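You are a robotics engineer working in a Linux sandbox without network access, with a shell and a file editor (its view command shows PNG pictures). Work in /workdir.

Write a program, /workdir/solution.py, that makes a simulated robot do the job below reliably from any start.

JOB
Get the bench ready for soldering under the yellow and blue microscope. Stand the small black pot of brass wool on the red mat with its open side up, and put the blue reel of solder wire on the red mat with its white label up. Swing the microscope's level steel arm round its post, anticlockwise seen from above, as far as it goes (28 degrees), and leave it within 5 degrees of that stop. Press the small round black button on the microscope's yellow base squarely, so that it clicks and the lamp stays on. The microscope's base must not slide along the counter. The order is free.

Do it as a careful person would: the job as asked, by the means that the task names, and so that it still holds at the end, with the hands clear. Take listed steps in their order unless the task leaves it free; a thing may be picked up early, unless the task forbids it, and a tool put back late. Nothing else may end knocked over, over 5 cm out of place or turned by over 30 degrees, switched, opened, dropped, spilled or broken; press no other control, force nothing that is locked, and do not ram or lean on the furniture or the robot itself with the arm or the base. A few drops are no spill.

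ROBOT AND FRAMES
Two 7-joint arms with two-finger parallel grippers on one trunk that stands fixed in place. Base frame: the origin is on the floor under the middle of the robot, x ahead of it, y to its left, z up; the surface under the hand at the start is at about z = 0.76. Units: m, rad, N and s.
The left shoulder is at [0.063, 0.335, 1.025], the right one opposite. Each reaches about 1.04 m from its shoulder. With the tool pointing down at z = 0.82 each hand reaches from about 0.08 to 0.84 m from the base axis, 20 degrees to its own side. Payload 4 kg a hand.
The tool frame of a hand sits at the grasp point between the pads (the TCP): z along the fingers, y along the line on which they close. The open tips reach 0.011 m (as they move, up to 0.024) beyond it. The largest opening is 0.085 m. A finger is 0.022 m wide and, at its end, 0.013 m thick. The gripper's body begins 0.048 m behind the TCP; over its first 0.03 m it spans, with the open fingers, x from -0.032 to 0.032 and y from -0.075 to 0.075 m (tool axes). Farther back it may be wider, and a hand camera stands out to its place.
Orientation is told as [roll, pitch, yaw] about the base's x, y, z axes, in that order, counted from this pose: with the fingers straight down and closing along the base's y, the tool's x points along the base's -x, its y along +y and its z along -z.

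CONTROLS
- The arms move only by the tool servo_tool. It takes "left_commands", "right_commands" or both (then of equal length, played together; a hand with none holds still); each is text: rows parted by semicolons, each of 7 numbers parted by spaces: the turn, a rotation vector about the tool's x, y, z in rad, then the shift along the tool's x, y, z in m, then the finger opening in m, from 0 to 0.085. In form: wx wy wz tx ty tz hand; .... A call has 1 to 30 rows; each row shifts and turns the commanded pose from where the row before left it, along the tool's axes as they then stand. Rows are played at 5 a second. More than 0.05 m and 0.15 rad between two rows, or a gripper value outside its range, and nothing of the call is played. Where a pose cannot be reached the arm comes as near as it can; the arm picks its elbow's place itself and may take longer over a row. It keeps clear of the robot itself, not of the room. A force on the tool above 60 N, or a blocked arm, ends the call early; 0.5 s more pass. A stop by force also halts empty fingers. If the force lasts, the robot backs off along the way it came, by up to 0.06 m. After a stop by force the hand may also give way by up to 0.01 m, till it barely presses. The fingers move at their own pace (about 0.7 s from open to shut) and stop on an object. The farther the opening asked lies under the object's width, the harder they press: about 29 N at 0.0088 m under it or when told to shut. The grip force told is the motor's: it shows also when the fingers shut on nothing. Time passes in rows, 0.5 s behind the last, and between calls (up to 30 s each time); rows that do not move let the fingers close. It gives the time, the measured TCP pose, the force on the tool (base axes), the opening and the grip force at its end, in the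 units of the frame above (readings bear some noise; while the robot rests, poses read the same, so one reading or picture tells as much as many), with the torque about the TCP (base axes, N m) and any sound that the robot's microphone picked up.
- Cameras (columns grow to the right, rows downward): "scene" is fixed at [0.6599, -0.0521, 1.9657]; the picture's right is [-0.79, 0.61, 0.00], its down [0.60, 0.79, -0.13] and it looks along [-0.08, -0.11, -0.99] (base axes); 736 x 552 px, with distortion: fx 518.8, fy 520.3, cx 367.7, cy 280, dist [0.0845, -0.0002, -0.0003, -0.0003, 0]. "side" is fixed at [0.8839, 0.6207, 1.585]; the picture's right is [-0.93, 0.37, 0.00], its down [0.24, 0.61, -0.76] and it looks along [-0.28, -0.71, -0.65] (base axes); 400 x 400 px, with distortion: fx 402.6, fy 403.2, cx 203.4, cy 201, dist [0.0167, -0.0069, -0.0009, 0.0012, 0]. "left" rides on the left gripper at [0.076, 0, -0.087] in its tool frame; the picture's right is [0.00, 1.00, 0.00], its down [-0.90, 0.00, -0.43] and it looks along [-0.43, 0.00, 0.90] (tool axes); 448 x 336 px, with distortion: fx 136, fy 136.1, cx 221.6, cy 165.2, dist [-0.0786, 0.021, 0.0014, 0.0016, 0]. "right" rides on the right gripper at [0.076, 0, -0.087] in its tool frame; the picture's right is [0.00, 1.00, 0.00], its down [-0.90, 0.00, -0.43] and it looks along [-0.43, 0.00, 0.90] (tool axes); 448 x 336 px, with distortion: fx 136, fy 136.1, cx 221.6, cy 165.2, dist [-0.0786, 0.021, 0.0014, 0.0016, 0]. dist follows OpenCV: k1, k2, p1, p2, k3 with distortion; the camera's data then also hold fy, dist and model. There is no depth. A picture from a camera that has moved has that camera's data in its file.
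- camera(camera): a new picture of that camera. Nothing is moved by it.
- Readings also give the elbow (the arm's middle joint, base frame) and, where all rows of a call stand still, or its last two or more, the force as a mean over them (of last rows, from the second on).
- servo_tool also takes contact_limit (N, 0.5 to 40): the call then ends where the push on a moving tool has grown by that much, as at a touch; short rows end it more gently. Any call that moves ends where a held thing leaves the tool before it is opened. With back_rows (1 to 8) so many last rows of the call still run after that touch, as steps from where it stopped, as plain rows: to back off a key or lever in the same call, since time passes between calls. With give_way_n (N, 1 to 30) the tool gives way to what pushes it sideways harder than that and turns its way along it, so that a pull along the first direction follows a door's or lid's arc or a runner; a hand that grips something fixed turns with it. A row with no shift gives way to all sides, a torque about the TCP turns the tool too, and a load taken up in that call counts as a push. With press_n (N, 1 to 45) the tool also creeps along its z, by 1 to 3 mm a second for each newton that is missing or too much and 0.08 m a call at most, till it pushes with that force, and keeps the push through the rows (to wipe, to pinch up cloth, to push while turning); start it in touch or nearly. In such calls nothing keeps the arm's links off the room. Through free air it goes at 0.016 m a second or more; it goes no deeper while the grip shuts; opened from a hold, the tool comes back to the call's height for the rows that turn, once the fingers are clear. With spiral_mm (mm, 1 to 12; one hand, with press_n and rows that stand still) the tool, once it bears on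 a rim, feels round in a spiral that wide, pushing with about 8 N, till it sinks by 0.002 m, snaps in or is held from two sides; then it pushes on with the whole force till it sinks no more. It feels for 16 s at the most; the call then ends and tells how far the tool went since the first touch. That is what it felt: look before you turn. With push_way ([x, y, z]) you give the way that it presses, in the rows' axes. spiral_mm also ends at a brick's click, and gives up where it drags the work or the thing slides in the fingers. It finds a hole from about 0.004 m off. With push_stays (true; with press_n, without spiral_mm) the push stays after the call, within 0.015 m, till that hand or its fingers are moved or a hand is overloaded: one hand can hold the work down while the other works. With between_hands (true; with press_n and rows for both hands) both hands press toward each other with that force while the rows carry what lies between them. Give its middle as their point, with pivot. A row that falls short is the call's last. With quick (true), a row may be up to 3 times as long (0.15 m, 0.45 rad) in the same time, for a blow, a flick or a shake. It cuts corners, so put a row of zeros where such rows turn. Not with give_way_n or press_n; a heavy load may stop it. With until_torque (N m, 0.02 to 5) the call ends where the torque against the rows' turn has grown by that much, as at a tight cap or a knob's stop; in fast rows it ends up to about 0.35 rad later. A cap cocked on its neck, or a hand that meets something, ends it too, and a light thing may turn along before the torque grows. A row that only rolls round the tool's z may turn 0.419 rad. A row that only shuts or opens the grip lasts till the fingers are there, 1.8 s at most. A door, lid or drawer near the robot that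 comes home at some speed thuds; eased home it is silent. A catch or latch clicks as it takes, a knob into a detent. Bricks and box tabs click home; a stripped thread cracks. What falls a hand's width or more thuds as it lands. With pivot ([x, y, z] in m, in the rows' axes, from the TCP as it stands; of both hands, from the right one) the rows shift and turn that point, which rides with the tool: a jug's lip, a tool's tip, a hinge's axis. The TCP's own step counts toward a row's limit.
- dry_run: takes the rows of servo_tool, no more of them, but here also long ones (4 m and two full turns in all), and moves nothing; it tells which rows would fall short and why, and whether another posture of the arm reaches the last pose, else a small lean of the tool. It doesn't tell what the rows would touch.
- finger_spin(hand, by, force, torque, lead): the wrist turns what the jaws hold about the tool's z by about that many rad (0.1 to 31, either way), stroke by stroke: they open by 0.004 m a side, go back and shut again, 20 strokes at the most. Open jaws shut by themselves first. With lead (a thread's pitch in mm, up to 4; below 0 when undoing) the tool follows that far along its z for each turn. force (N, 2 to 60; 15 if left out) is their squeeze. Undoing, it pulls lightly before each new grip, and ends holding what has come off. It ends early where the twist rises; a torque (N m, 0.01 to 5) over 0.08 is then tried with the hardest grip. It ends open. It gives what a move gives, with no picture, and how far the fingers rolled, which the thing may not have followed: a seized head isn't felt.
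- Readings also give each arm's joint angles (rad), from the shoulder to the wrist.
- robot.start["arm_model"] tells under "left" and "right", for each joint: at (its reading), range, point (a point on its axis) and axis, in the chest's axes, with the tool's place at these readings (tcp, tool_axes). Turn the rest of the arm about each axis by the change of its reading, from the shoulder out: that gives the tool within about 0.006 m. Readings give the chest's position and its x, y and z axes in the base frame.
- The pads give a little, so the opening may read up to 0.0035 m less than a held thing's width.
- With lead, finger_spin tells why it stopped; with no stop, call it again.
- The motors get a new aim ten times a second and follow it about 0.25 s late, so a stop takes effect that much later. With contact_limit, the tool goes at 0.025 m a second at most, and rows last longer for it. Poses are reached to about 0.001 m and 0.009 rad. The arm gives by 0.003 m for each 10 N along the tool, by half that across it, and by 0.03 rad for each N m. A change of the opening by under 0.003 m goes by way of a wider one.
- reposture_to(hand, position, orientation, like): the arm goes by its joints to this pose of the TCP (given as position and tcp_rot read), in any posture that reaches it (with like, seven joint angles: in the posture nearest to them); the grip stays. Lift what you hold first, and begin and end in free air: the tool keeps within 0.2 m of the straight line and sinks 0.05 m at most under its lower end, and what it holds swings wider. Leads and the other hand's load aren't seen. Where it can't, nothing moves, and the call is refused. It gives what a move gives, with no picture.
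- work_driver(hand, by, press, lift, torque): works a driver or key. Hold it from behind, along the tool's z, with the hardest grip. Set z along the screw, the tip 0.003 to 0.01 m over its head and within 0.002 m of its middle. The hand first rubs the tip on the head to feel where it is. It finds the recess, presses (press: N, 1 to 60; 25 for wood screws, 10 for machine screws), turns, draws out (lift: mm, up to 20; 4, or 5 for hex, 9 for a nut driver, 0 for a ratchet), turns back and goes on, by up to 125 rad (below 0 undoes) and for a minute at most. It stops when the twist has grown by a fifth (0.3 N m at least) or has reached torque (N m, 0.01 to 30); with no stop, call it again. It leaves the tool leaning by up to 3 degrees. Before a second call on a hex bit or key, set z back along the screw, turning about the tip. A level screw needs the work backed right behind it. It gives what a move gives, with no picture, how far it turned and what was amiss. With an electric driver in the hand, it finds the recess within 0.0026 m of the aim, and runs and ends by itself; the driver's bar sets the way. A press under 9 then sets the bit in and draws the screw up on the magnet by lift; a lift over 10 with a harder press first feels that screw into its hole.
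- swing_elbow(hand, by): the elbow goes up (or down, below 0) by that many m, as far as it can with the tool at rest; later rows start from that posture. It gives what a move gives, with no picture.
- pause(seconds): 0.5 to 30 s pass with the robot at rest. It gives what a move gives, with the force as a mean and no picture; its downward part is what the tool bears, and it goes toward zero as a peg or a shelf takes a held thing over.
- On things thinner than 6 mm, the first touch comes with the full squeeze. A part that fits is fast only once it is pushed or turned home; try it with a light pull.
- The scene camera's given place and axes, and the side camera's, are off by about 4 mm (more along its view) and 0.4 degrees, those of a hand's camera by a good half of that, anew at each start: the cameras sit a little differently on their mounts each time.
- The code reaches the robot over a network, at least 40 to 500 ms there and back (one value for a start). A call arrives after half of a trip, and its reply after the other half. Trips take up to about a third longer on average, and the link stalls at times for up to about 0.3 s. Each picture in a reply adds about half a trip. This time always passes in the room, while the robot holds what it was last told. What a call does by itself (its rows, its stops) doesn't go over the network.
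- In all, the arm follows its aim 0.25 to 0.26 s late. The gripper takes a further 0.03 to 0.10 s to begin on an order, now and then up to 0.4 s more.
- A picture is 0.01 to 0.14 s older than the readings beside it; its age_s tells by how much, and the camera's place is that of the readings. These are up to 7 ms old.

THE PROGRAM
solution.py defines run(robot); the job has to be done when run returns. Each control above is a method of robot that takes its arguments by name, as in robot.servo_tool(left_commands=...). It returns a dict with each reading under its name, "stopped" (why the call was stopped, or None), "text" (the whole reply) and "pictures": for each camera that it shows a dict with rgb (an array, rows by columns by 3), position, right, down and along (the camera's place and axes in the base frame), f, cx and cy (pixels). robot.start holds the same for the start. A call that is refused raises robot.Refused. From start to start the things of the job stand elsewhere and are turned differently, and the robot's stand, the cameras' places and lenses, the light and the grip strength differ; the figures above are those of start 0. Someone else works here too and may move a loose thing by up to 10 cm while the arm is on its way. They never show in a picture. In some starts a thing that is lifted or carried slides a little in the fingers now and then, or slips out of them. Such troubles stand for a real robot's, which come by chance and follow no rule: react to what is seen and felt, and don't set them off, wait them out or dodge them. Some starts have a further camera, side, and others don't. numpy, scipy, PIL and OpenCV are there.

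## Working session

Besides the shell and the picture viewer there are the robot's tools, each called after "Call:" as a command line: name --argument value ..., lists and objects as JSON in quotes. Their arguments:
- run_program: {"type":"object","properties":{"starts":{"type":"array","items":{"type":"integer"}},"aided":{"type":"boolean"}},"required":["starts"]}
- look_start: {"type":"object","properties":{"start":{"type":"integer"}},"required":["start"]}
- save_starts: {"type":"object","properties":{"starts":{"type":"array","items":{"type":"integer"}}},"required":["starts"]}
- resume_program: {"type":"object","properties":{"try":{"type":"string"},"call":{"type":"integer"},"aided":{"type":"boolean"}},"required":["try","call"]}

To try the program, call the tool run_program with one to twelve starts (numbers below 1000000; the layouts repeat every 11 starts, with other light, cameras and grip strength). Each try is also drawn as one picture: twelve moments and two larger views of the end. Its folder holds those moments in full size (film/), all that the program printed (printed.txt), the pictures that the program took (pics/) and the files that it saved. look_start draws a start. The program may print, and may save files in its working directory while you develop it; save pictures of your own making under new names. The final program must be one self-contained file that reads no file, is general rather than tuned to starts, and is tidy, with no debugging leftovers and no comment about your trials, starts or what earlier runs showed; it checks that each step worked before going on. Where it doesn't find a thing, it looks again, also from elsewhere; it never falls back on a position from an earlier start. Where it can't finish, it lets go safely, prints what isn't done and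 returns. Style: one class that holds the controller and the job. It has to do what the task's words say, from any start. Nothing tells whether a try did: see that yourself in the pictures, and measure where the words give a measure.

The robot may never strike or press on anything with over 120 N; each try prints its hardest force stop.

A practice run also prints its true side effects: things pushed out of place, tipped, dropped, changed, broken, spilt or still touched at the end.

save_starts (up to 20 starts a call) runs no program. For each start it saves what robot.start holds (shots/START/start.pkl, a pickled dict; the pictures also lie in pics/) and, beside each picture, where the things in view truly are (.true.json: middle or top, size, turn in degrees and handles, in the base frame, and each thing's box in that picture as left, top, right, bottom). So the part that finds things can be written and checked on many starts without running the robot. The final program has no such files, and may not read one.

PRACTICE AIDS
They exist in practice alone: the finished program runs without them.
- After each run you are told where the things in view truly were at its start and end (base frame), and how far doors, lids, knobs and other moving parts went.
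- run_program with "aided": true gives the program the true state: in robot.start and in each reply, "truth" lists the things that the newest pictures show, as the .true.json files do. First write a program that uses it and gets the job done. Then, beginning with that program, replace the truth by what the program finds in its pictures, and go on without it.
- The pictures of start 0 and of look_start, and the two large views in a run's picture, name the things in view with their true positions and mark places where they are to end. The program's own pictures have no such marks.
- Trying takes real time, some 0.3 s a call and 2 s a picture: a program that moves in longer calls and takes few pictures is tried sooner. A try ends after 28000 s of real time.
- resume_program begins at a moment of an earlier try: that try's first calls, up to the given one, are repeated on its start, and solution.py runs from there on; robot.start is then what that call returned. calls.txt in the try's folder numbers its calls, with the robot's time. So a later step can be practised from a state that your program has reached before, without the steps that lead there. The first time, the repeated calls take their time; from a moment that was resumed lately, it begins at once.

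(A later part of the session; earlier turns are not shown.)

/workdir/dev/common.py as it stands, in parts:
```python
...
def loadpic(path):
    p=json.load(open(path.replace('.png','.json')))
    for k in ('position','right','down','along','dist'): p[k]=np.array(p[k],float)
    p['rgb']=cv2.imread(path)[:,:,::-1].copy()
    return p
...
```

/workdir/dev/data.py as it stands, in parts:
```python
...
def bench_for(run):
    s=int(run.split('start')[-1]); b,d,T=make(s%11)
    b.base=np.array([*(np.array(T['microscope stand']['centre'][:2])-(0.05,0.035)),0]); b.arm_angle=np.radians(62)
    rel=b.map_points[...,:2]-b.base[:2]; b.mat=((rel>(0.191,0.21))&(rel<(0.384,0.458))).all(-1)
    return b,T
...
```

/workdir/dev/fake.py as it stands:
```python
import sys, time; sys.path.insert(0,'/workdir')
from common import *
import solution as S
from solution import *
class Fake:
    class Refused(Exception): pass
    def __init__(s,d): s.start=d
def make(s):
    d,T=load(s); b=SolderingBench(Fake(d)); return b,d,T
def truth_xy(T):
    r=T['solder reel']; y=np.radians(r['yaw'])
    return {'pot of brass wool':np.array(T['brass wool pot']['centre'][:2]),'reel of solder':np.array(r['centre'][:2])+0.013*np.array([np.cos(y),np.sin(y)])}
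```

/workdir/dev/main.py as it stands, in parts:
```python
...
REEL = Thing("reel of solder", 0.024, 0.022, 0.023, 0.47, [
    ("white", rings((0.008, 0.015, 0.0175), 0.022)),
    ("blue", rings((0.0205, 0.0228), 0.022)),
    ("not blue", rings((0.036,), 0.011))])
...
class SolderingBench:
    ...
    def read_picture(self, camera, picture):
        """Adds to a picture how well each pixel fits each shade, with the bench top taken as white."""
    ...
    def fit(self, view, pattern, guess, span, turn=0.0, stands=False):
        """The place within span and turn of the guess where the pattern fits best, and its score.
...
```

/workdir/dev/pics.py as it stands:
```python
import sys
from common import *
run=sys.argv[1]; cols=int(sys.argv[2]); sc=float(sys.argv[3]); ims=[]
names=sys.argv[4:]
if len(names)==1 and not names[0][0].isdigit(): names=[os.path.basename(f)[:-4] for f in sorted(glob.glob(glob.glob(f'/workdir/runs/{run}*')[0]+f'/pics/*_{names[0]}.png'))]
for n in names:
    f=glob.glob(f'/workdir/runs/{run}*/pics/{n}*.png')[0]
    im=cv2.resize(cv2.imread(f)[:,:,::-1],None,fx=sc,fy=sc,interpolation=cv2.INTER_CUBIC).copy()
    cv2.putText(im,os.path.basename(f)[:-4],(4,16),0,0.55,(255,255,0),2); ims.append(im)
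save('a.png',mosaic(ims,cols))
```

View /workdir/view/c.png

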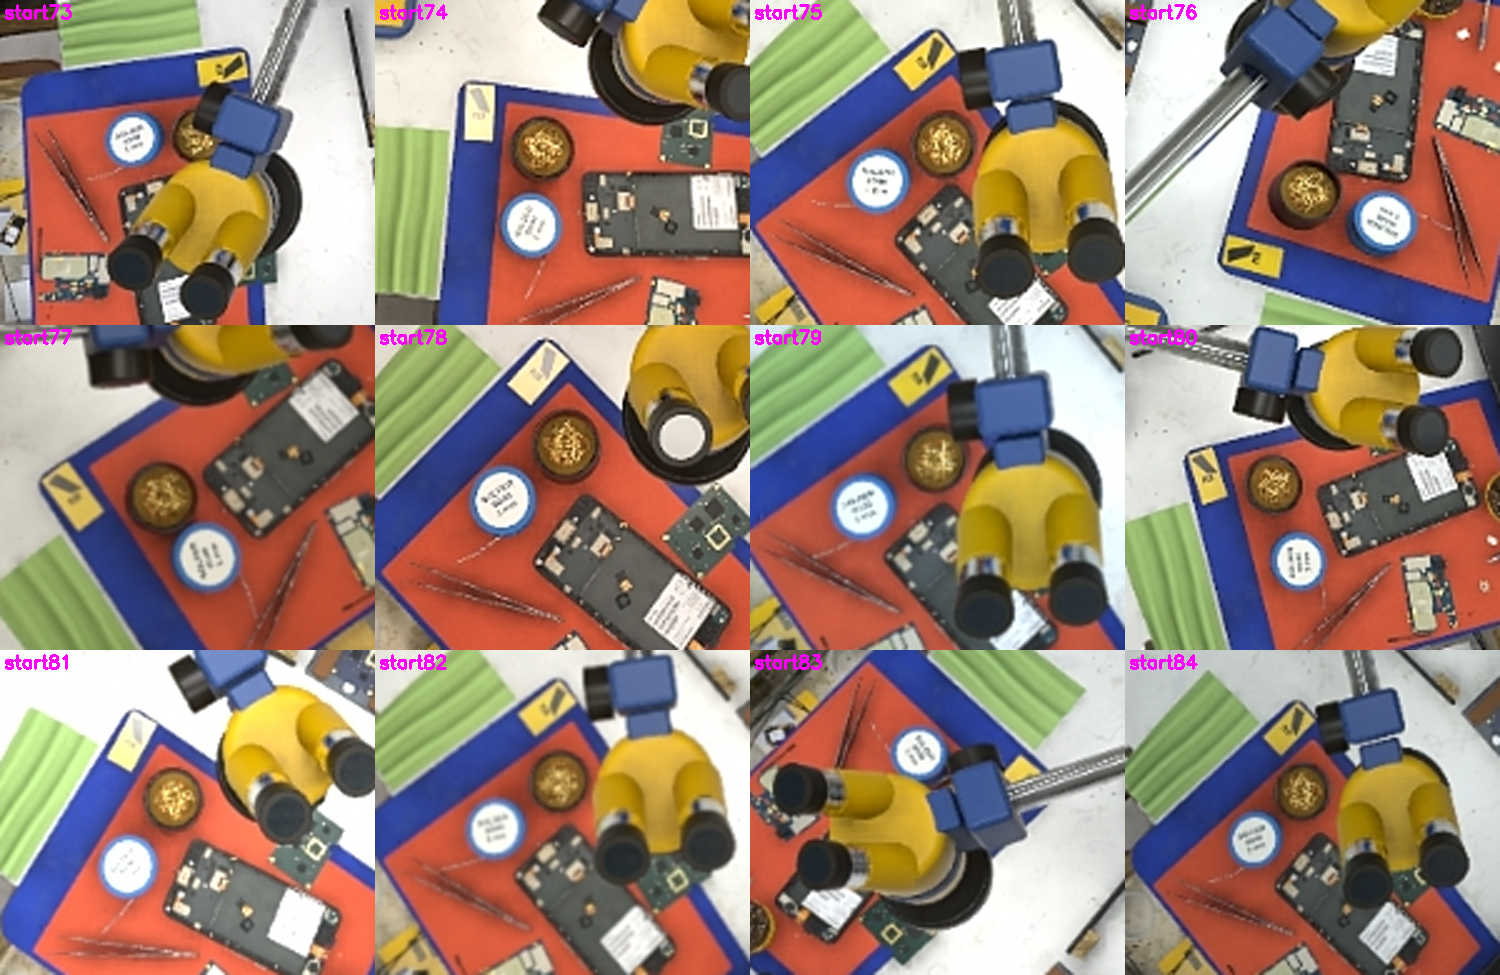

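View /workdir/view/b.png

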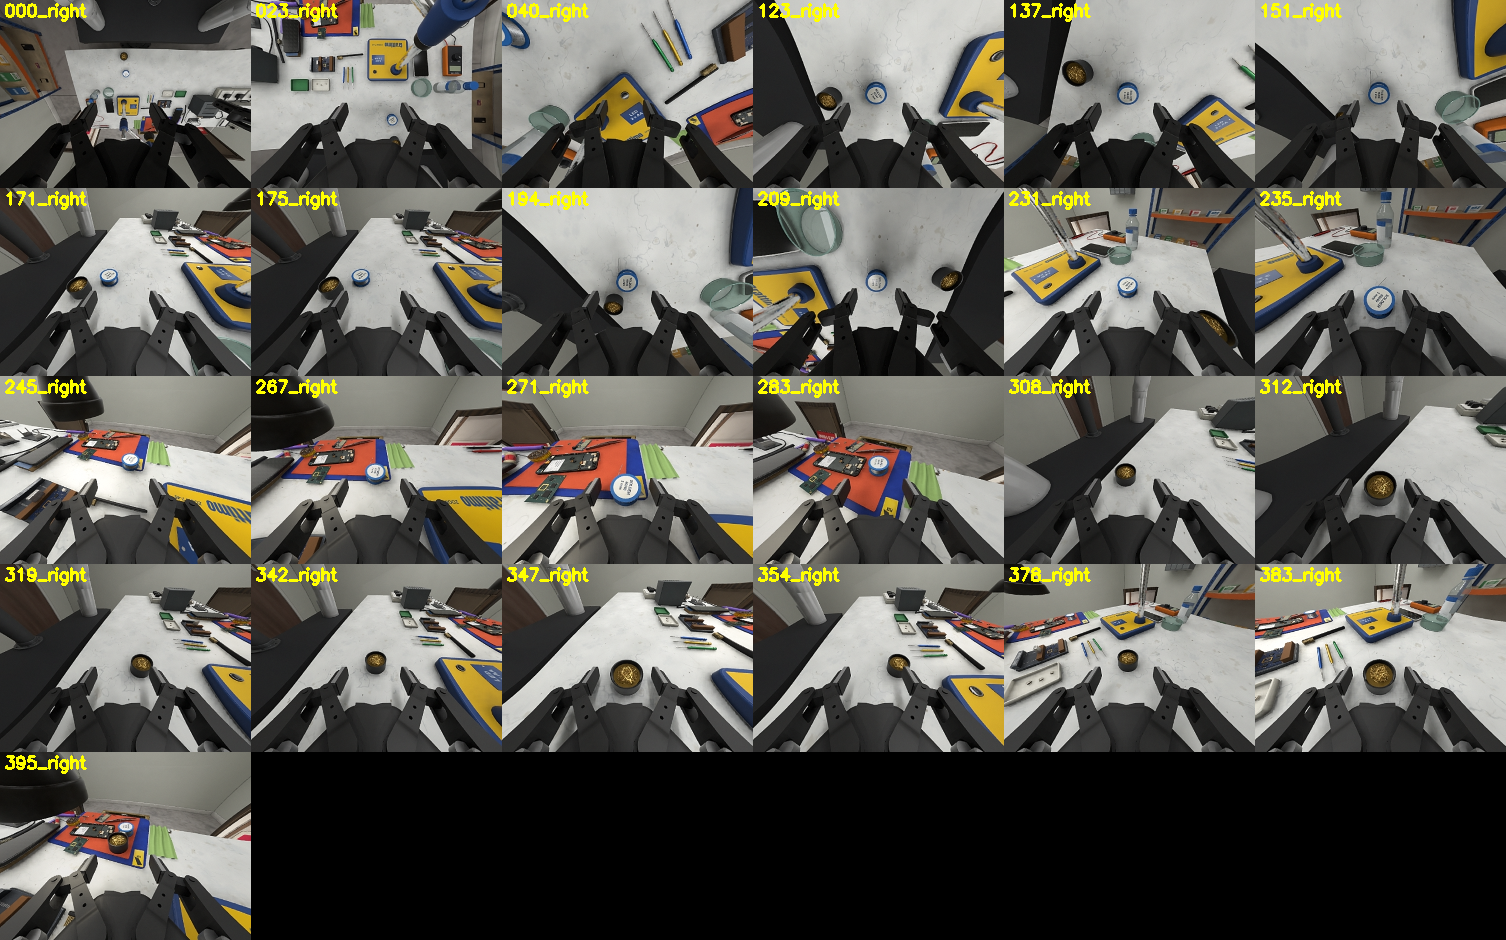

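View /workdir/view/a.png

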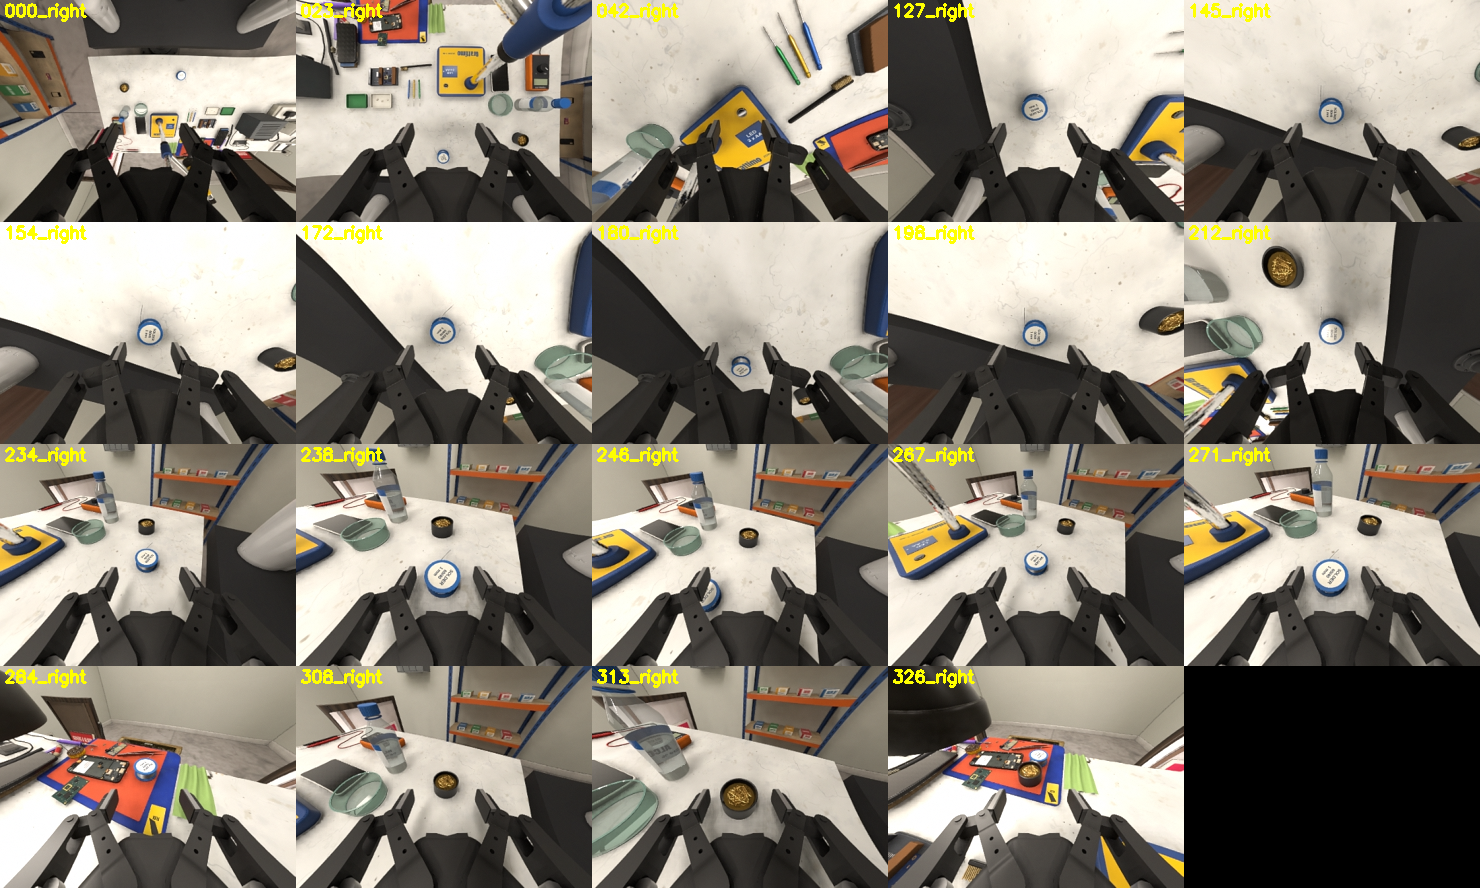

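```bash
cd /workdir/dev; python pics.py 025_start75 5 0.66 right; cp ../view/a.png ../view/b.png; python pics.py 025_start83 5 0.66 right; python - <<'E'
from data import *
run='/workdir/runs/025_start74'; b,T=bench_for(run)
for n in ('127','145','154','172','180','198','212','238','246'):
    p=loadpic(f'{run}/pics/{n}_right.png'); v=b.read_picture('right',p)
    along,down=v['along'],v['down']; tx=-0.43*along-0.9*down; tz=0.9*along-0.43*down
    tcp=v['position']-0.076*tx+0.087*tz
    pl,s=b.fit(v,REEL.pattern,(*tcp[:2],0),0.12,stands=True)
    print(n,'tcp',np.round(tcp,3),'reel',np.round(pl[:2],3),round(s,2))
E
sed -n 125,175p ../runs/025_start74/calls.txt | tr '\n' ';'
```

```text
127 tcp [0.314 0.029 0.841] reel [0.314 0.035] 0.82
145 tcp [0.314 0.034 0.841] reel [0.313 0.032] 0.85
154 tcp [0.313 0.031 0.84 ] reel [0.316 0.025] 0.79
172 tcp [0.315 0.025 0.841] reel [0.317 0.027] 0.77
180 tcp [0.316 0.026 0.842] reel [ 0.273 -0.059] 0.66
198 tcp [ 0.273 -0.06   0.841] reel [ 0.271 -0.062] 0.88
212 tcp [ 0.323 -0.166  0.841] reel [ 0.321 -0.167] 0.89
238 tcp [ 0.319 -0.164  0.784] reel [ 0.322 -0.169] 0.95
246 tcp [ 0.332 -0.153  0.819] reel [ 0.375 -0.121] 0.17
125 292.2 s camera;126 294.3 s servo_tool;127 297.9 s servo_tool;128 301.2 s reposture_to;129 303.5 s reposture_to;130 305.9 s reposture_to;131 308.2 s reposture_to;132 309.5 s servo_tool;133 310.1 s camera;134 325.1 s reposture_to;135 327.4 s reposture_to;136 329.5 s reposture_to;137 331.7 s reposture_to;138 333.0 s servo_tool;139 336.4 s servo_tool;140 337.9 s pause;141 338.5 s camera;142 340.1 s servo_tool;143 344.7 s servo_tool;144 346.4 s servo_tool;145 348.1 s servo_tool;146 350.6 s servo_tool;147 352.2 s pause;148 352.7 s camera;149 354.9 s servo_tool;150 358.5 s servo_tool;151 361.5 s reposture_to;152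 364.0 s reposture_to;153 366.4 s reposture_to;154 368.7 s reposture_to;155 369.9 s servo_tool;156 370.4 s camera;157 386.2 s reposture_to;158 388.5 s reposture_to;159 390.8 s reposture_to;160 393.1 s reposture_to;161 394.3 s servo_tool;162 397.9 s servo_tool;163 399.4 s pause;164 399.9 s camera;165 402.1 s servo_tool;166 406.8 s servo_tool;167 408.6 s servo_tool;168 411.2 s servo_tool;169 417.9 s servo_tool;170 424.9 s servo_tool;171 428.3 s servo_tool;172 429.9 s servo_tool;173 432.6 s servo_tool;174 434.2 s servo_tool;175 435.7 s servo_tool;
```

View /workdir/view/b.png

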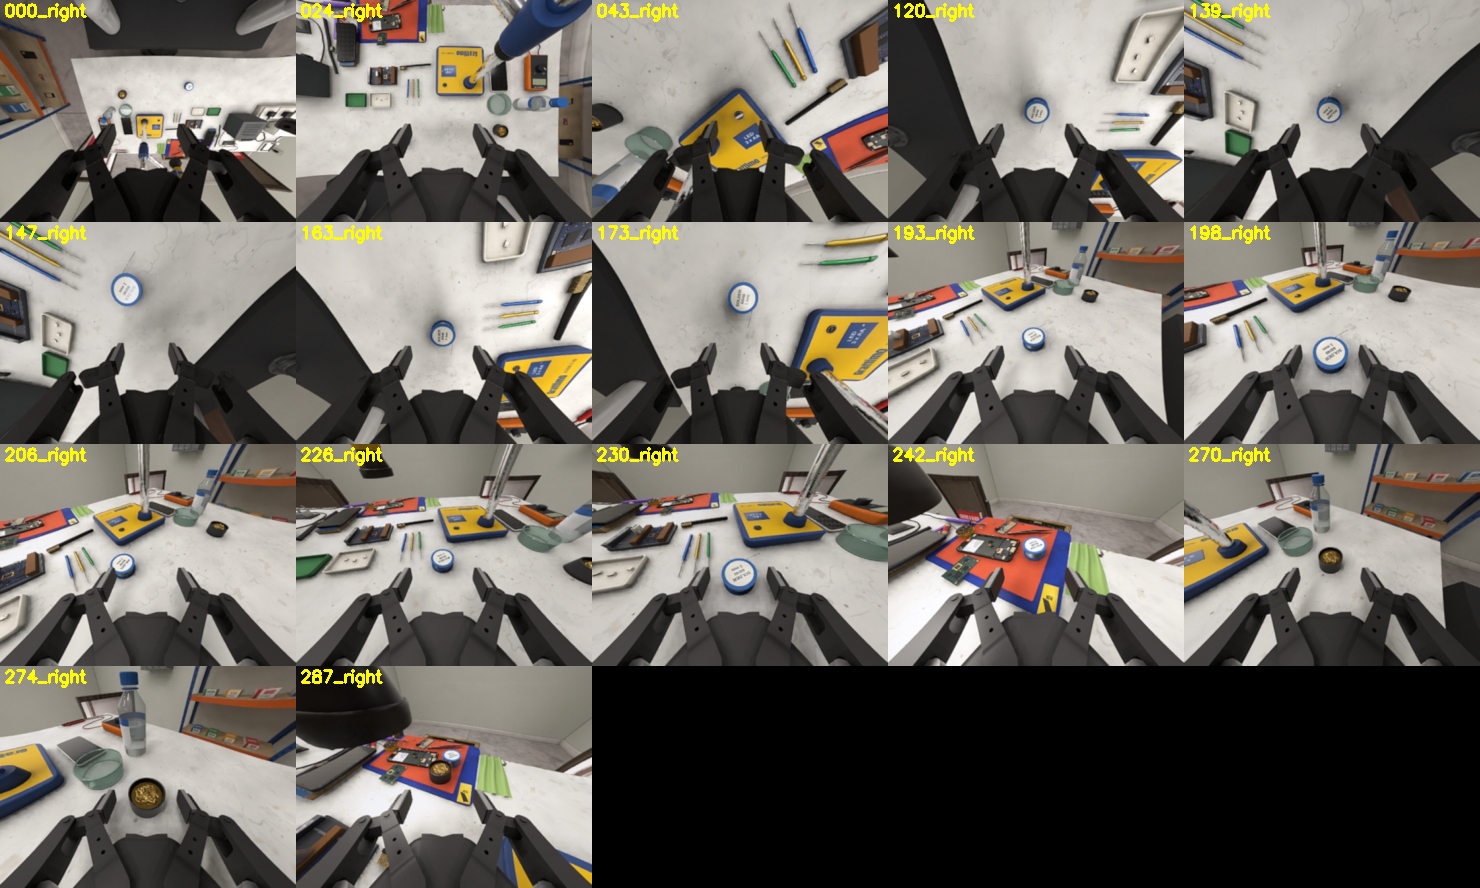

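View /workdir/view/a.png

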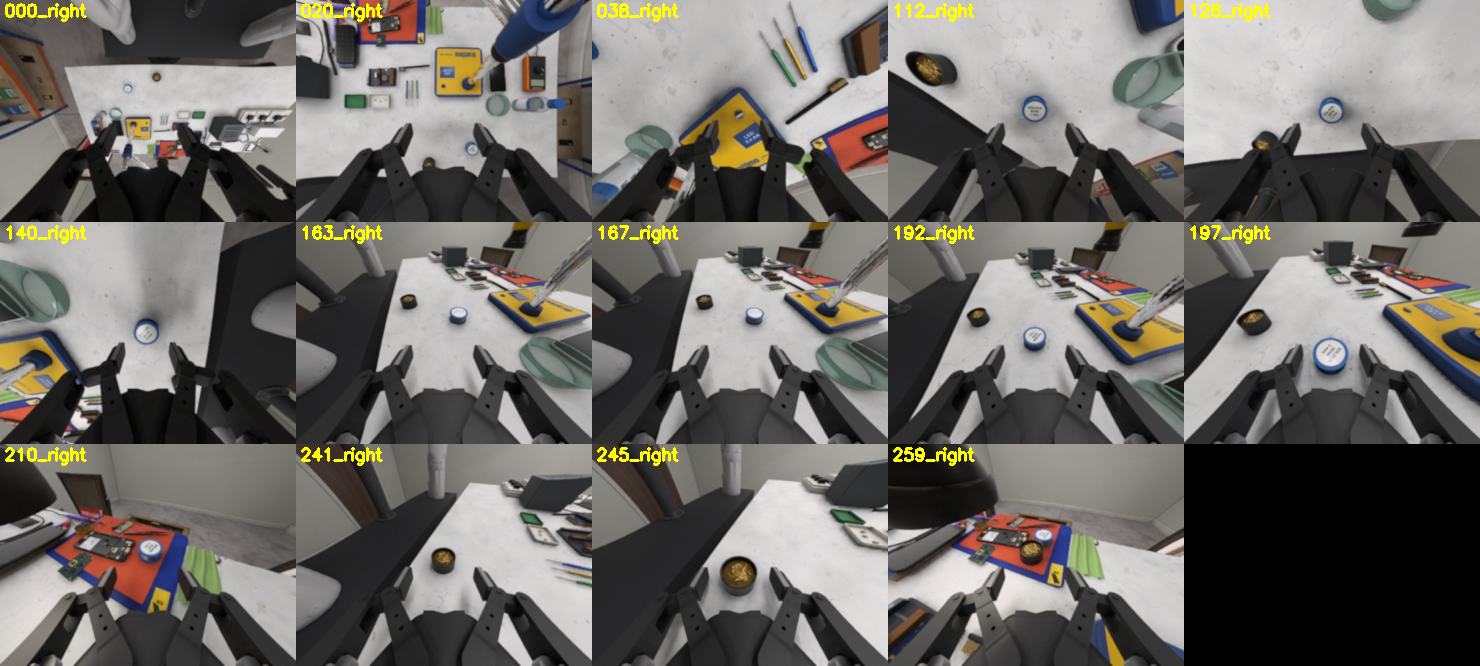

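```bash
cd /workdir; md5sum solution.py; cp solution.py dev/solution_run025.py; wc -l solution.py; grep -nE "DEBUG|truth|open\(|pickle|imwrite|\.save|print\(" solution.py; grep -n "#" solution.py | grep -v -- "-----"; grep -c "^class " solution.py; python - <<'E'
import ast
t=ast.parse(open('/workdir/solution.py').read())
for f in ast.walk(t):
    if isinstance(f,ast.FunctionDef):
        st={n.id for n in ast.walk(f) if isinstance(n,ast.Name) and isinstance(n.ctx,ast.Store)}
        ld={n.id for n in ast.walk(f) if isinstance(n,ast.Name) and isinstance(n.ctx,ast.Load)}
        if st-ld-{'_'}: print('unused',f.name,st-ld-{'_'})
E
```

```text
e1c057126031686e625fdb6142f3be16  solution.py
1220 solution.py
1206:            print(f"Nothing is done: {trouble}.")
1216:            print(f"NOT done: {name}: {trouble}." if trouble else f"Done: {name}.")
30:# Spheres (x, y, z, radius) that cover the hand, in the tool frame, and the sizes of the arm.
39:# The microscope, with the foot of its post as origin.
52:# How the pot and the reel are held and carried.
1211:        # A step that comes up again is checked, and made good if it does not hold.
1212:        # The swung arm bars the way to the button, so the lamp is made sure of before the swing.
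1
```

View /workdir/runs/025_start83/film.png

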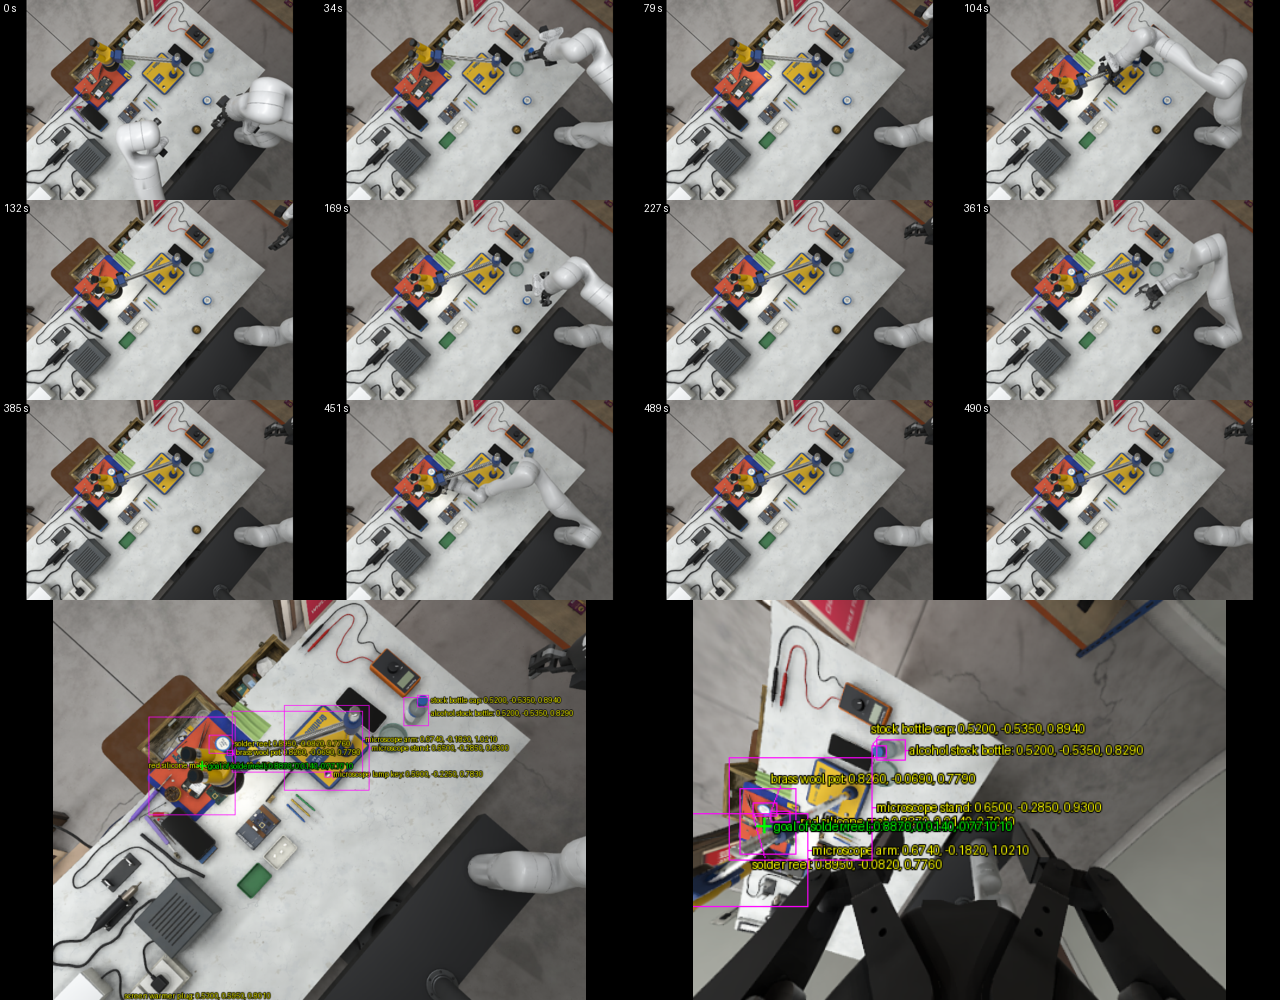

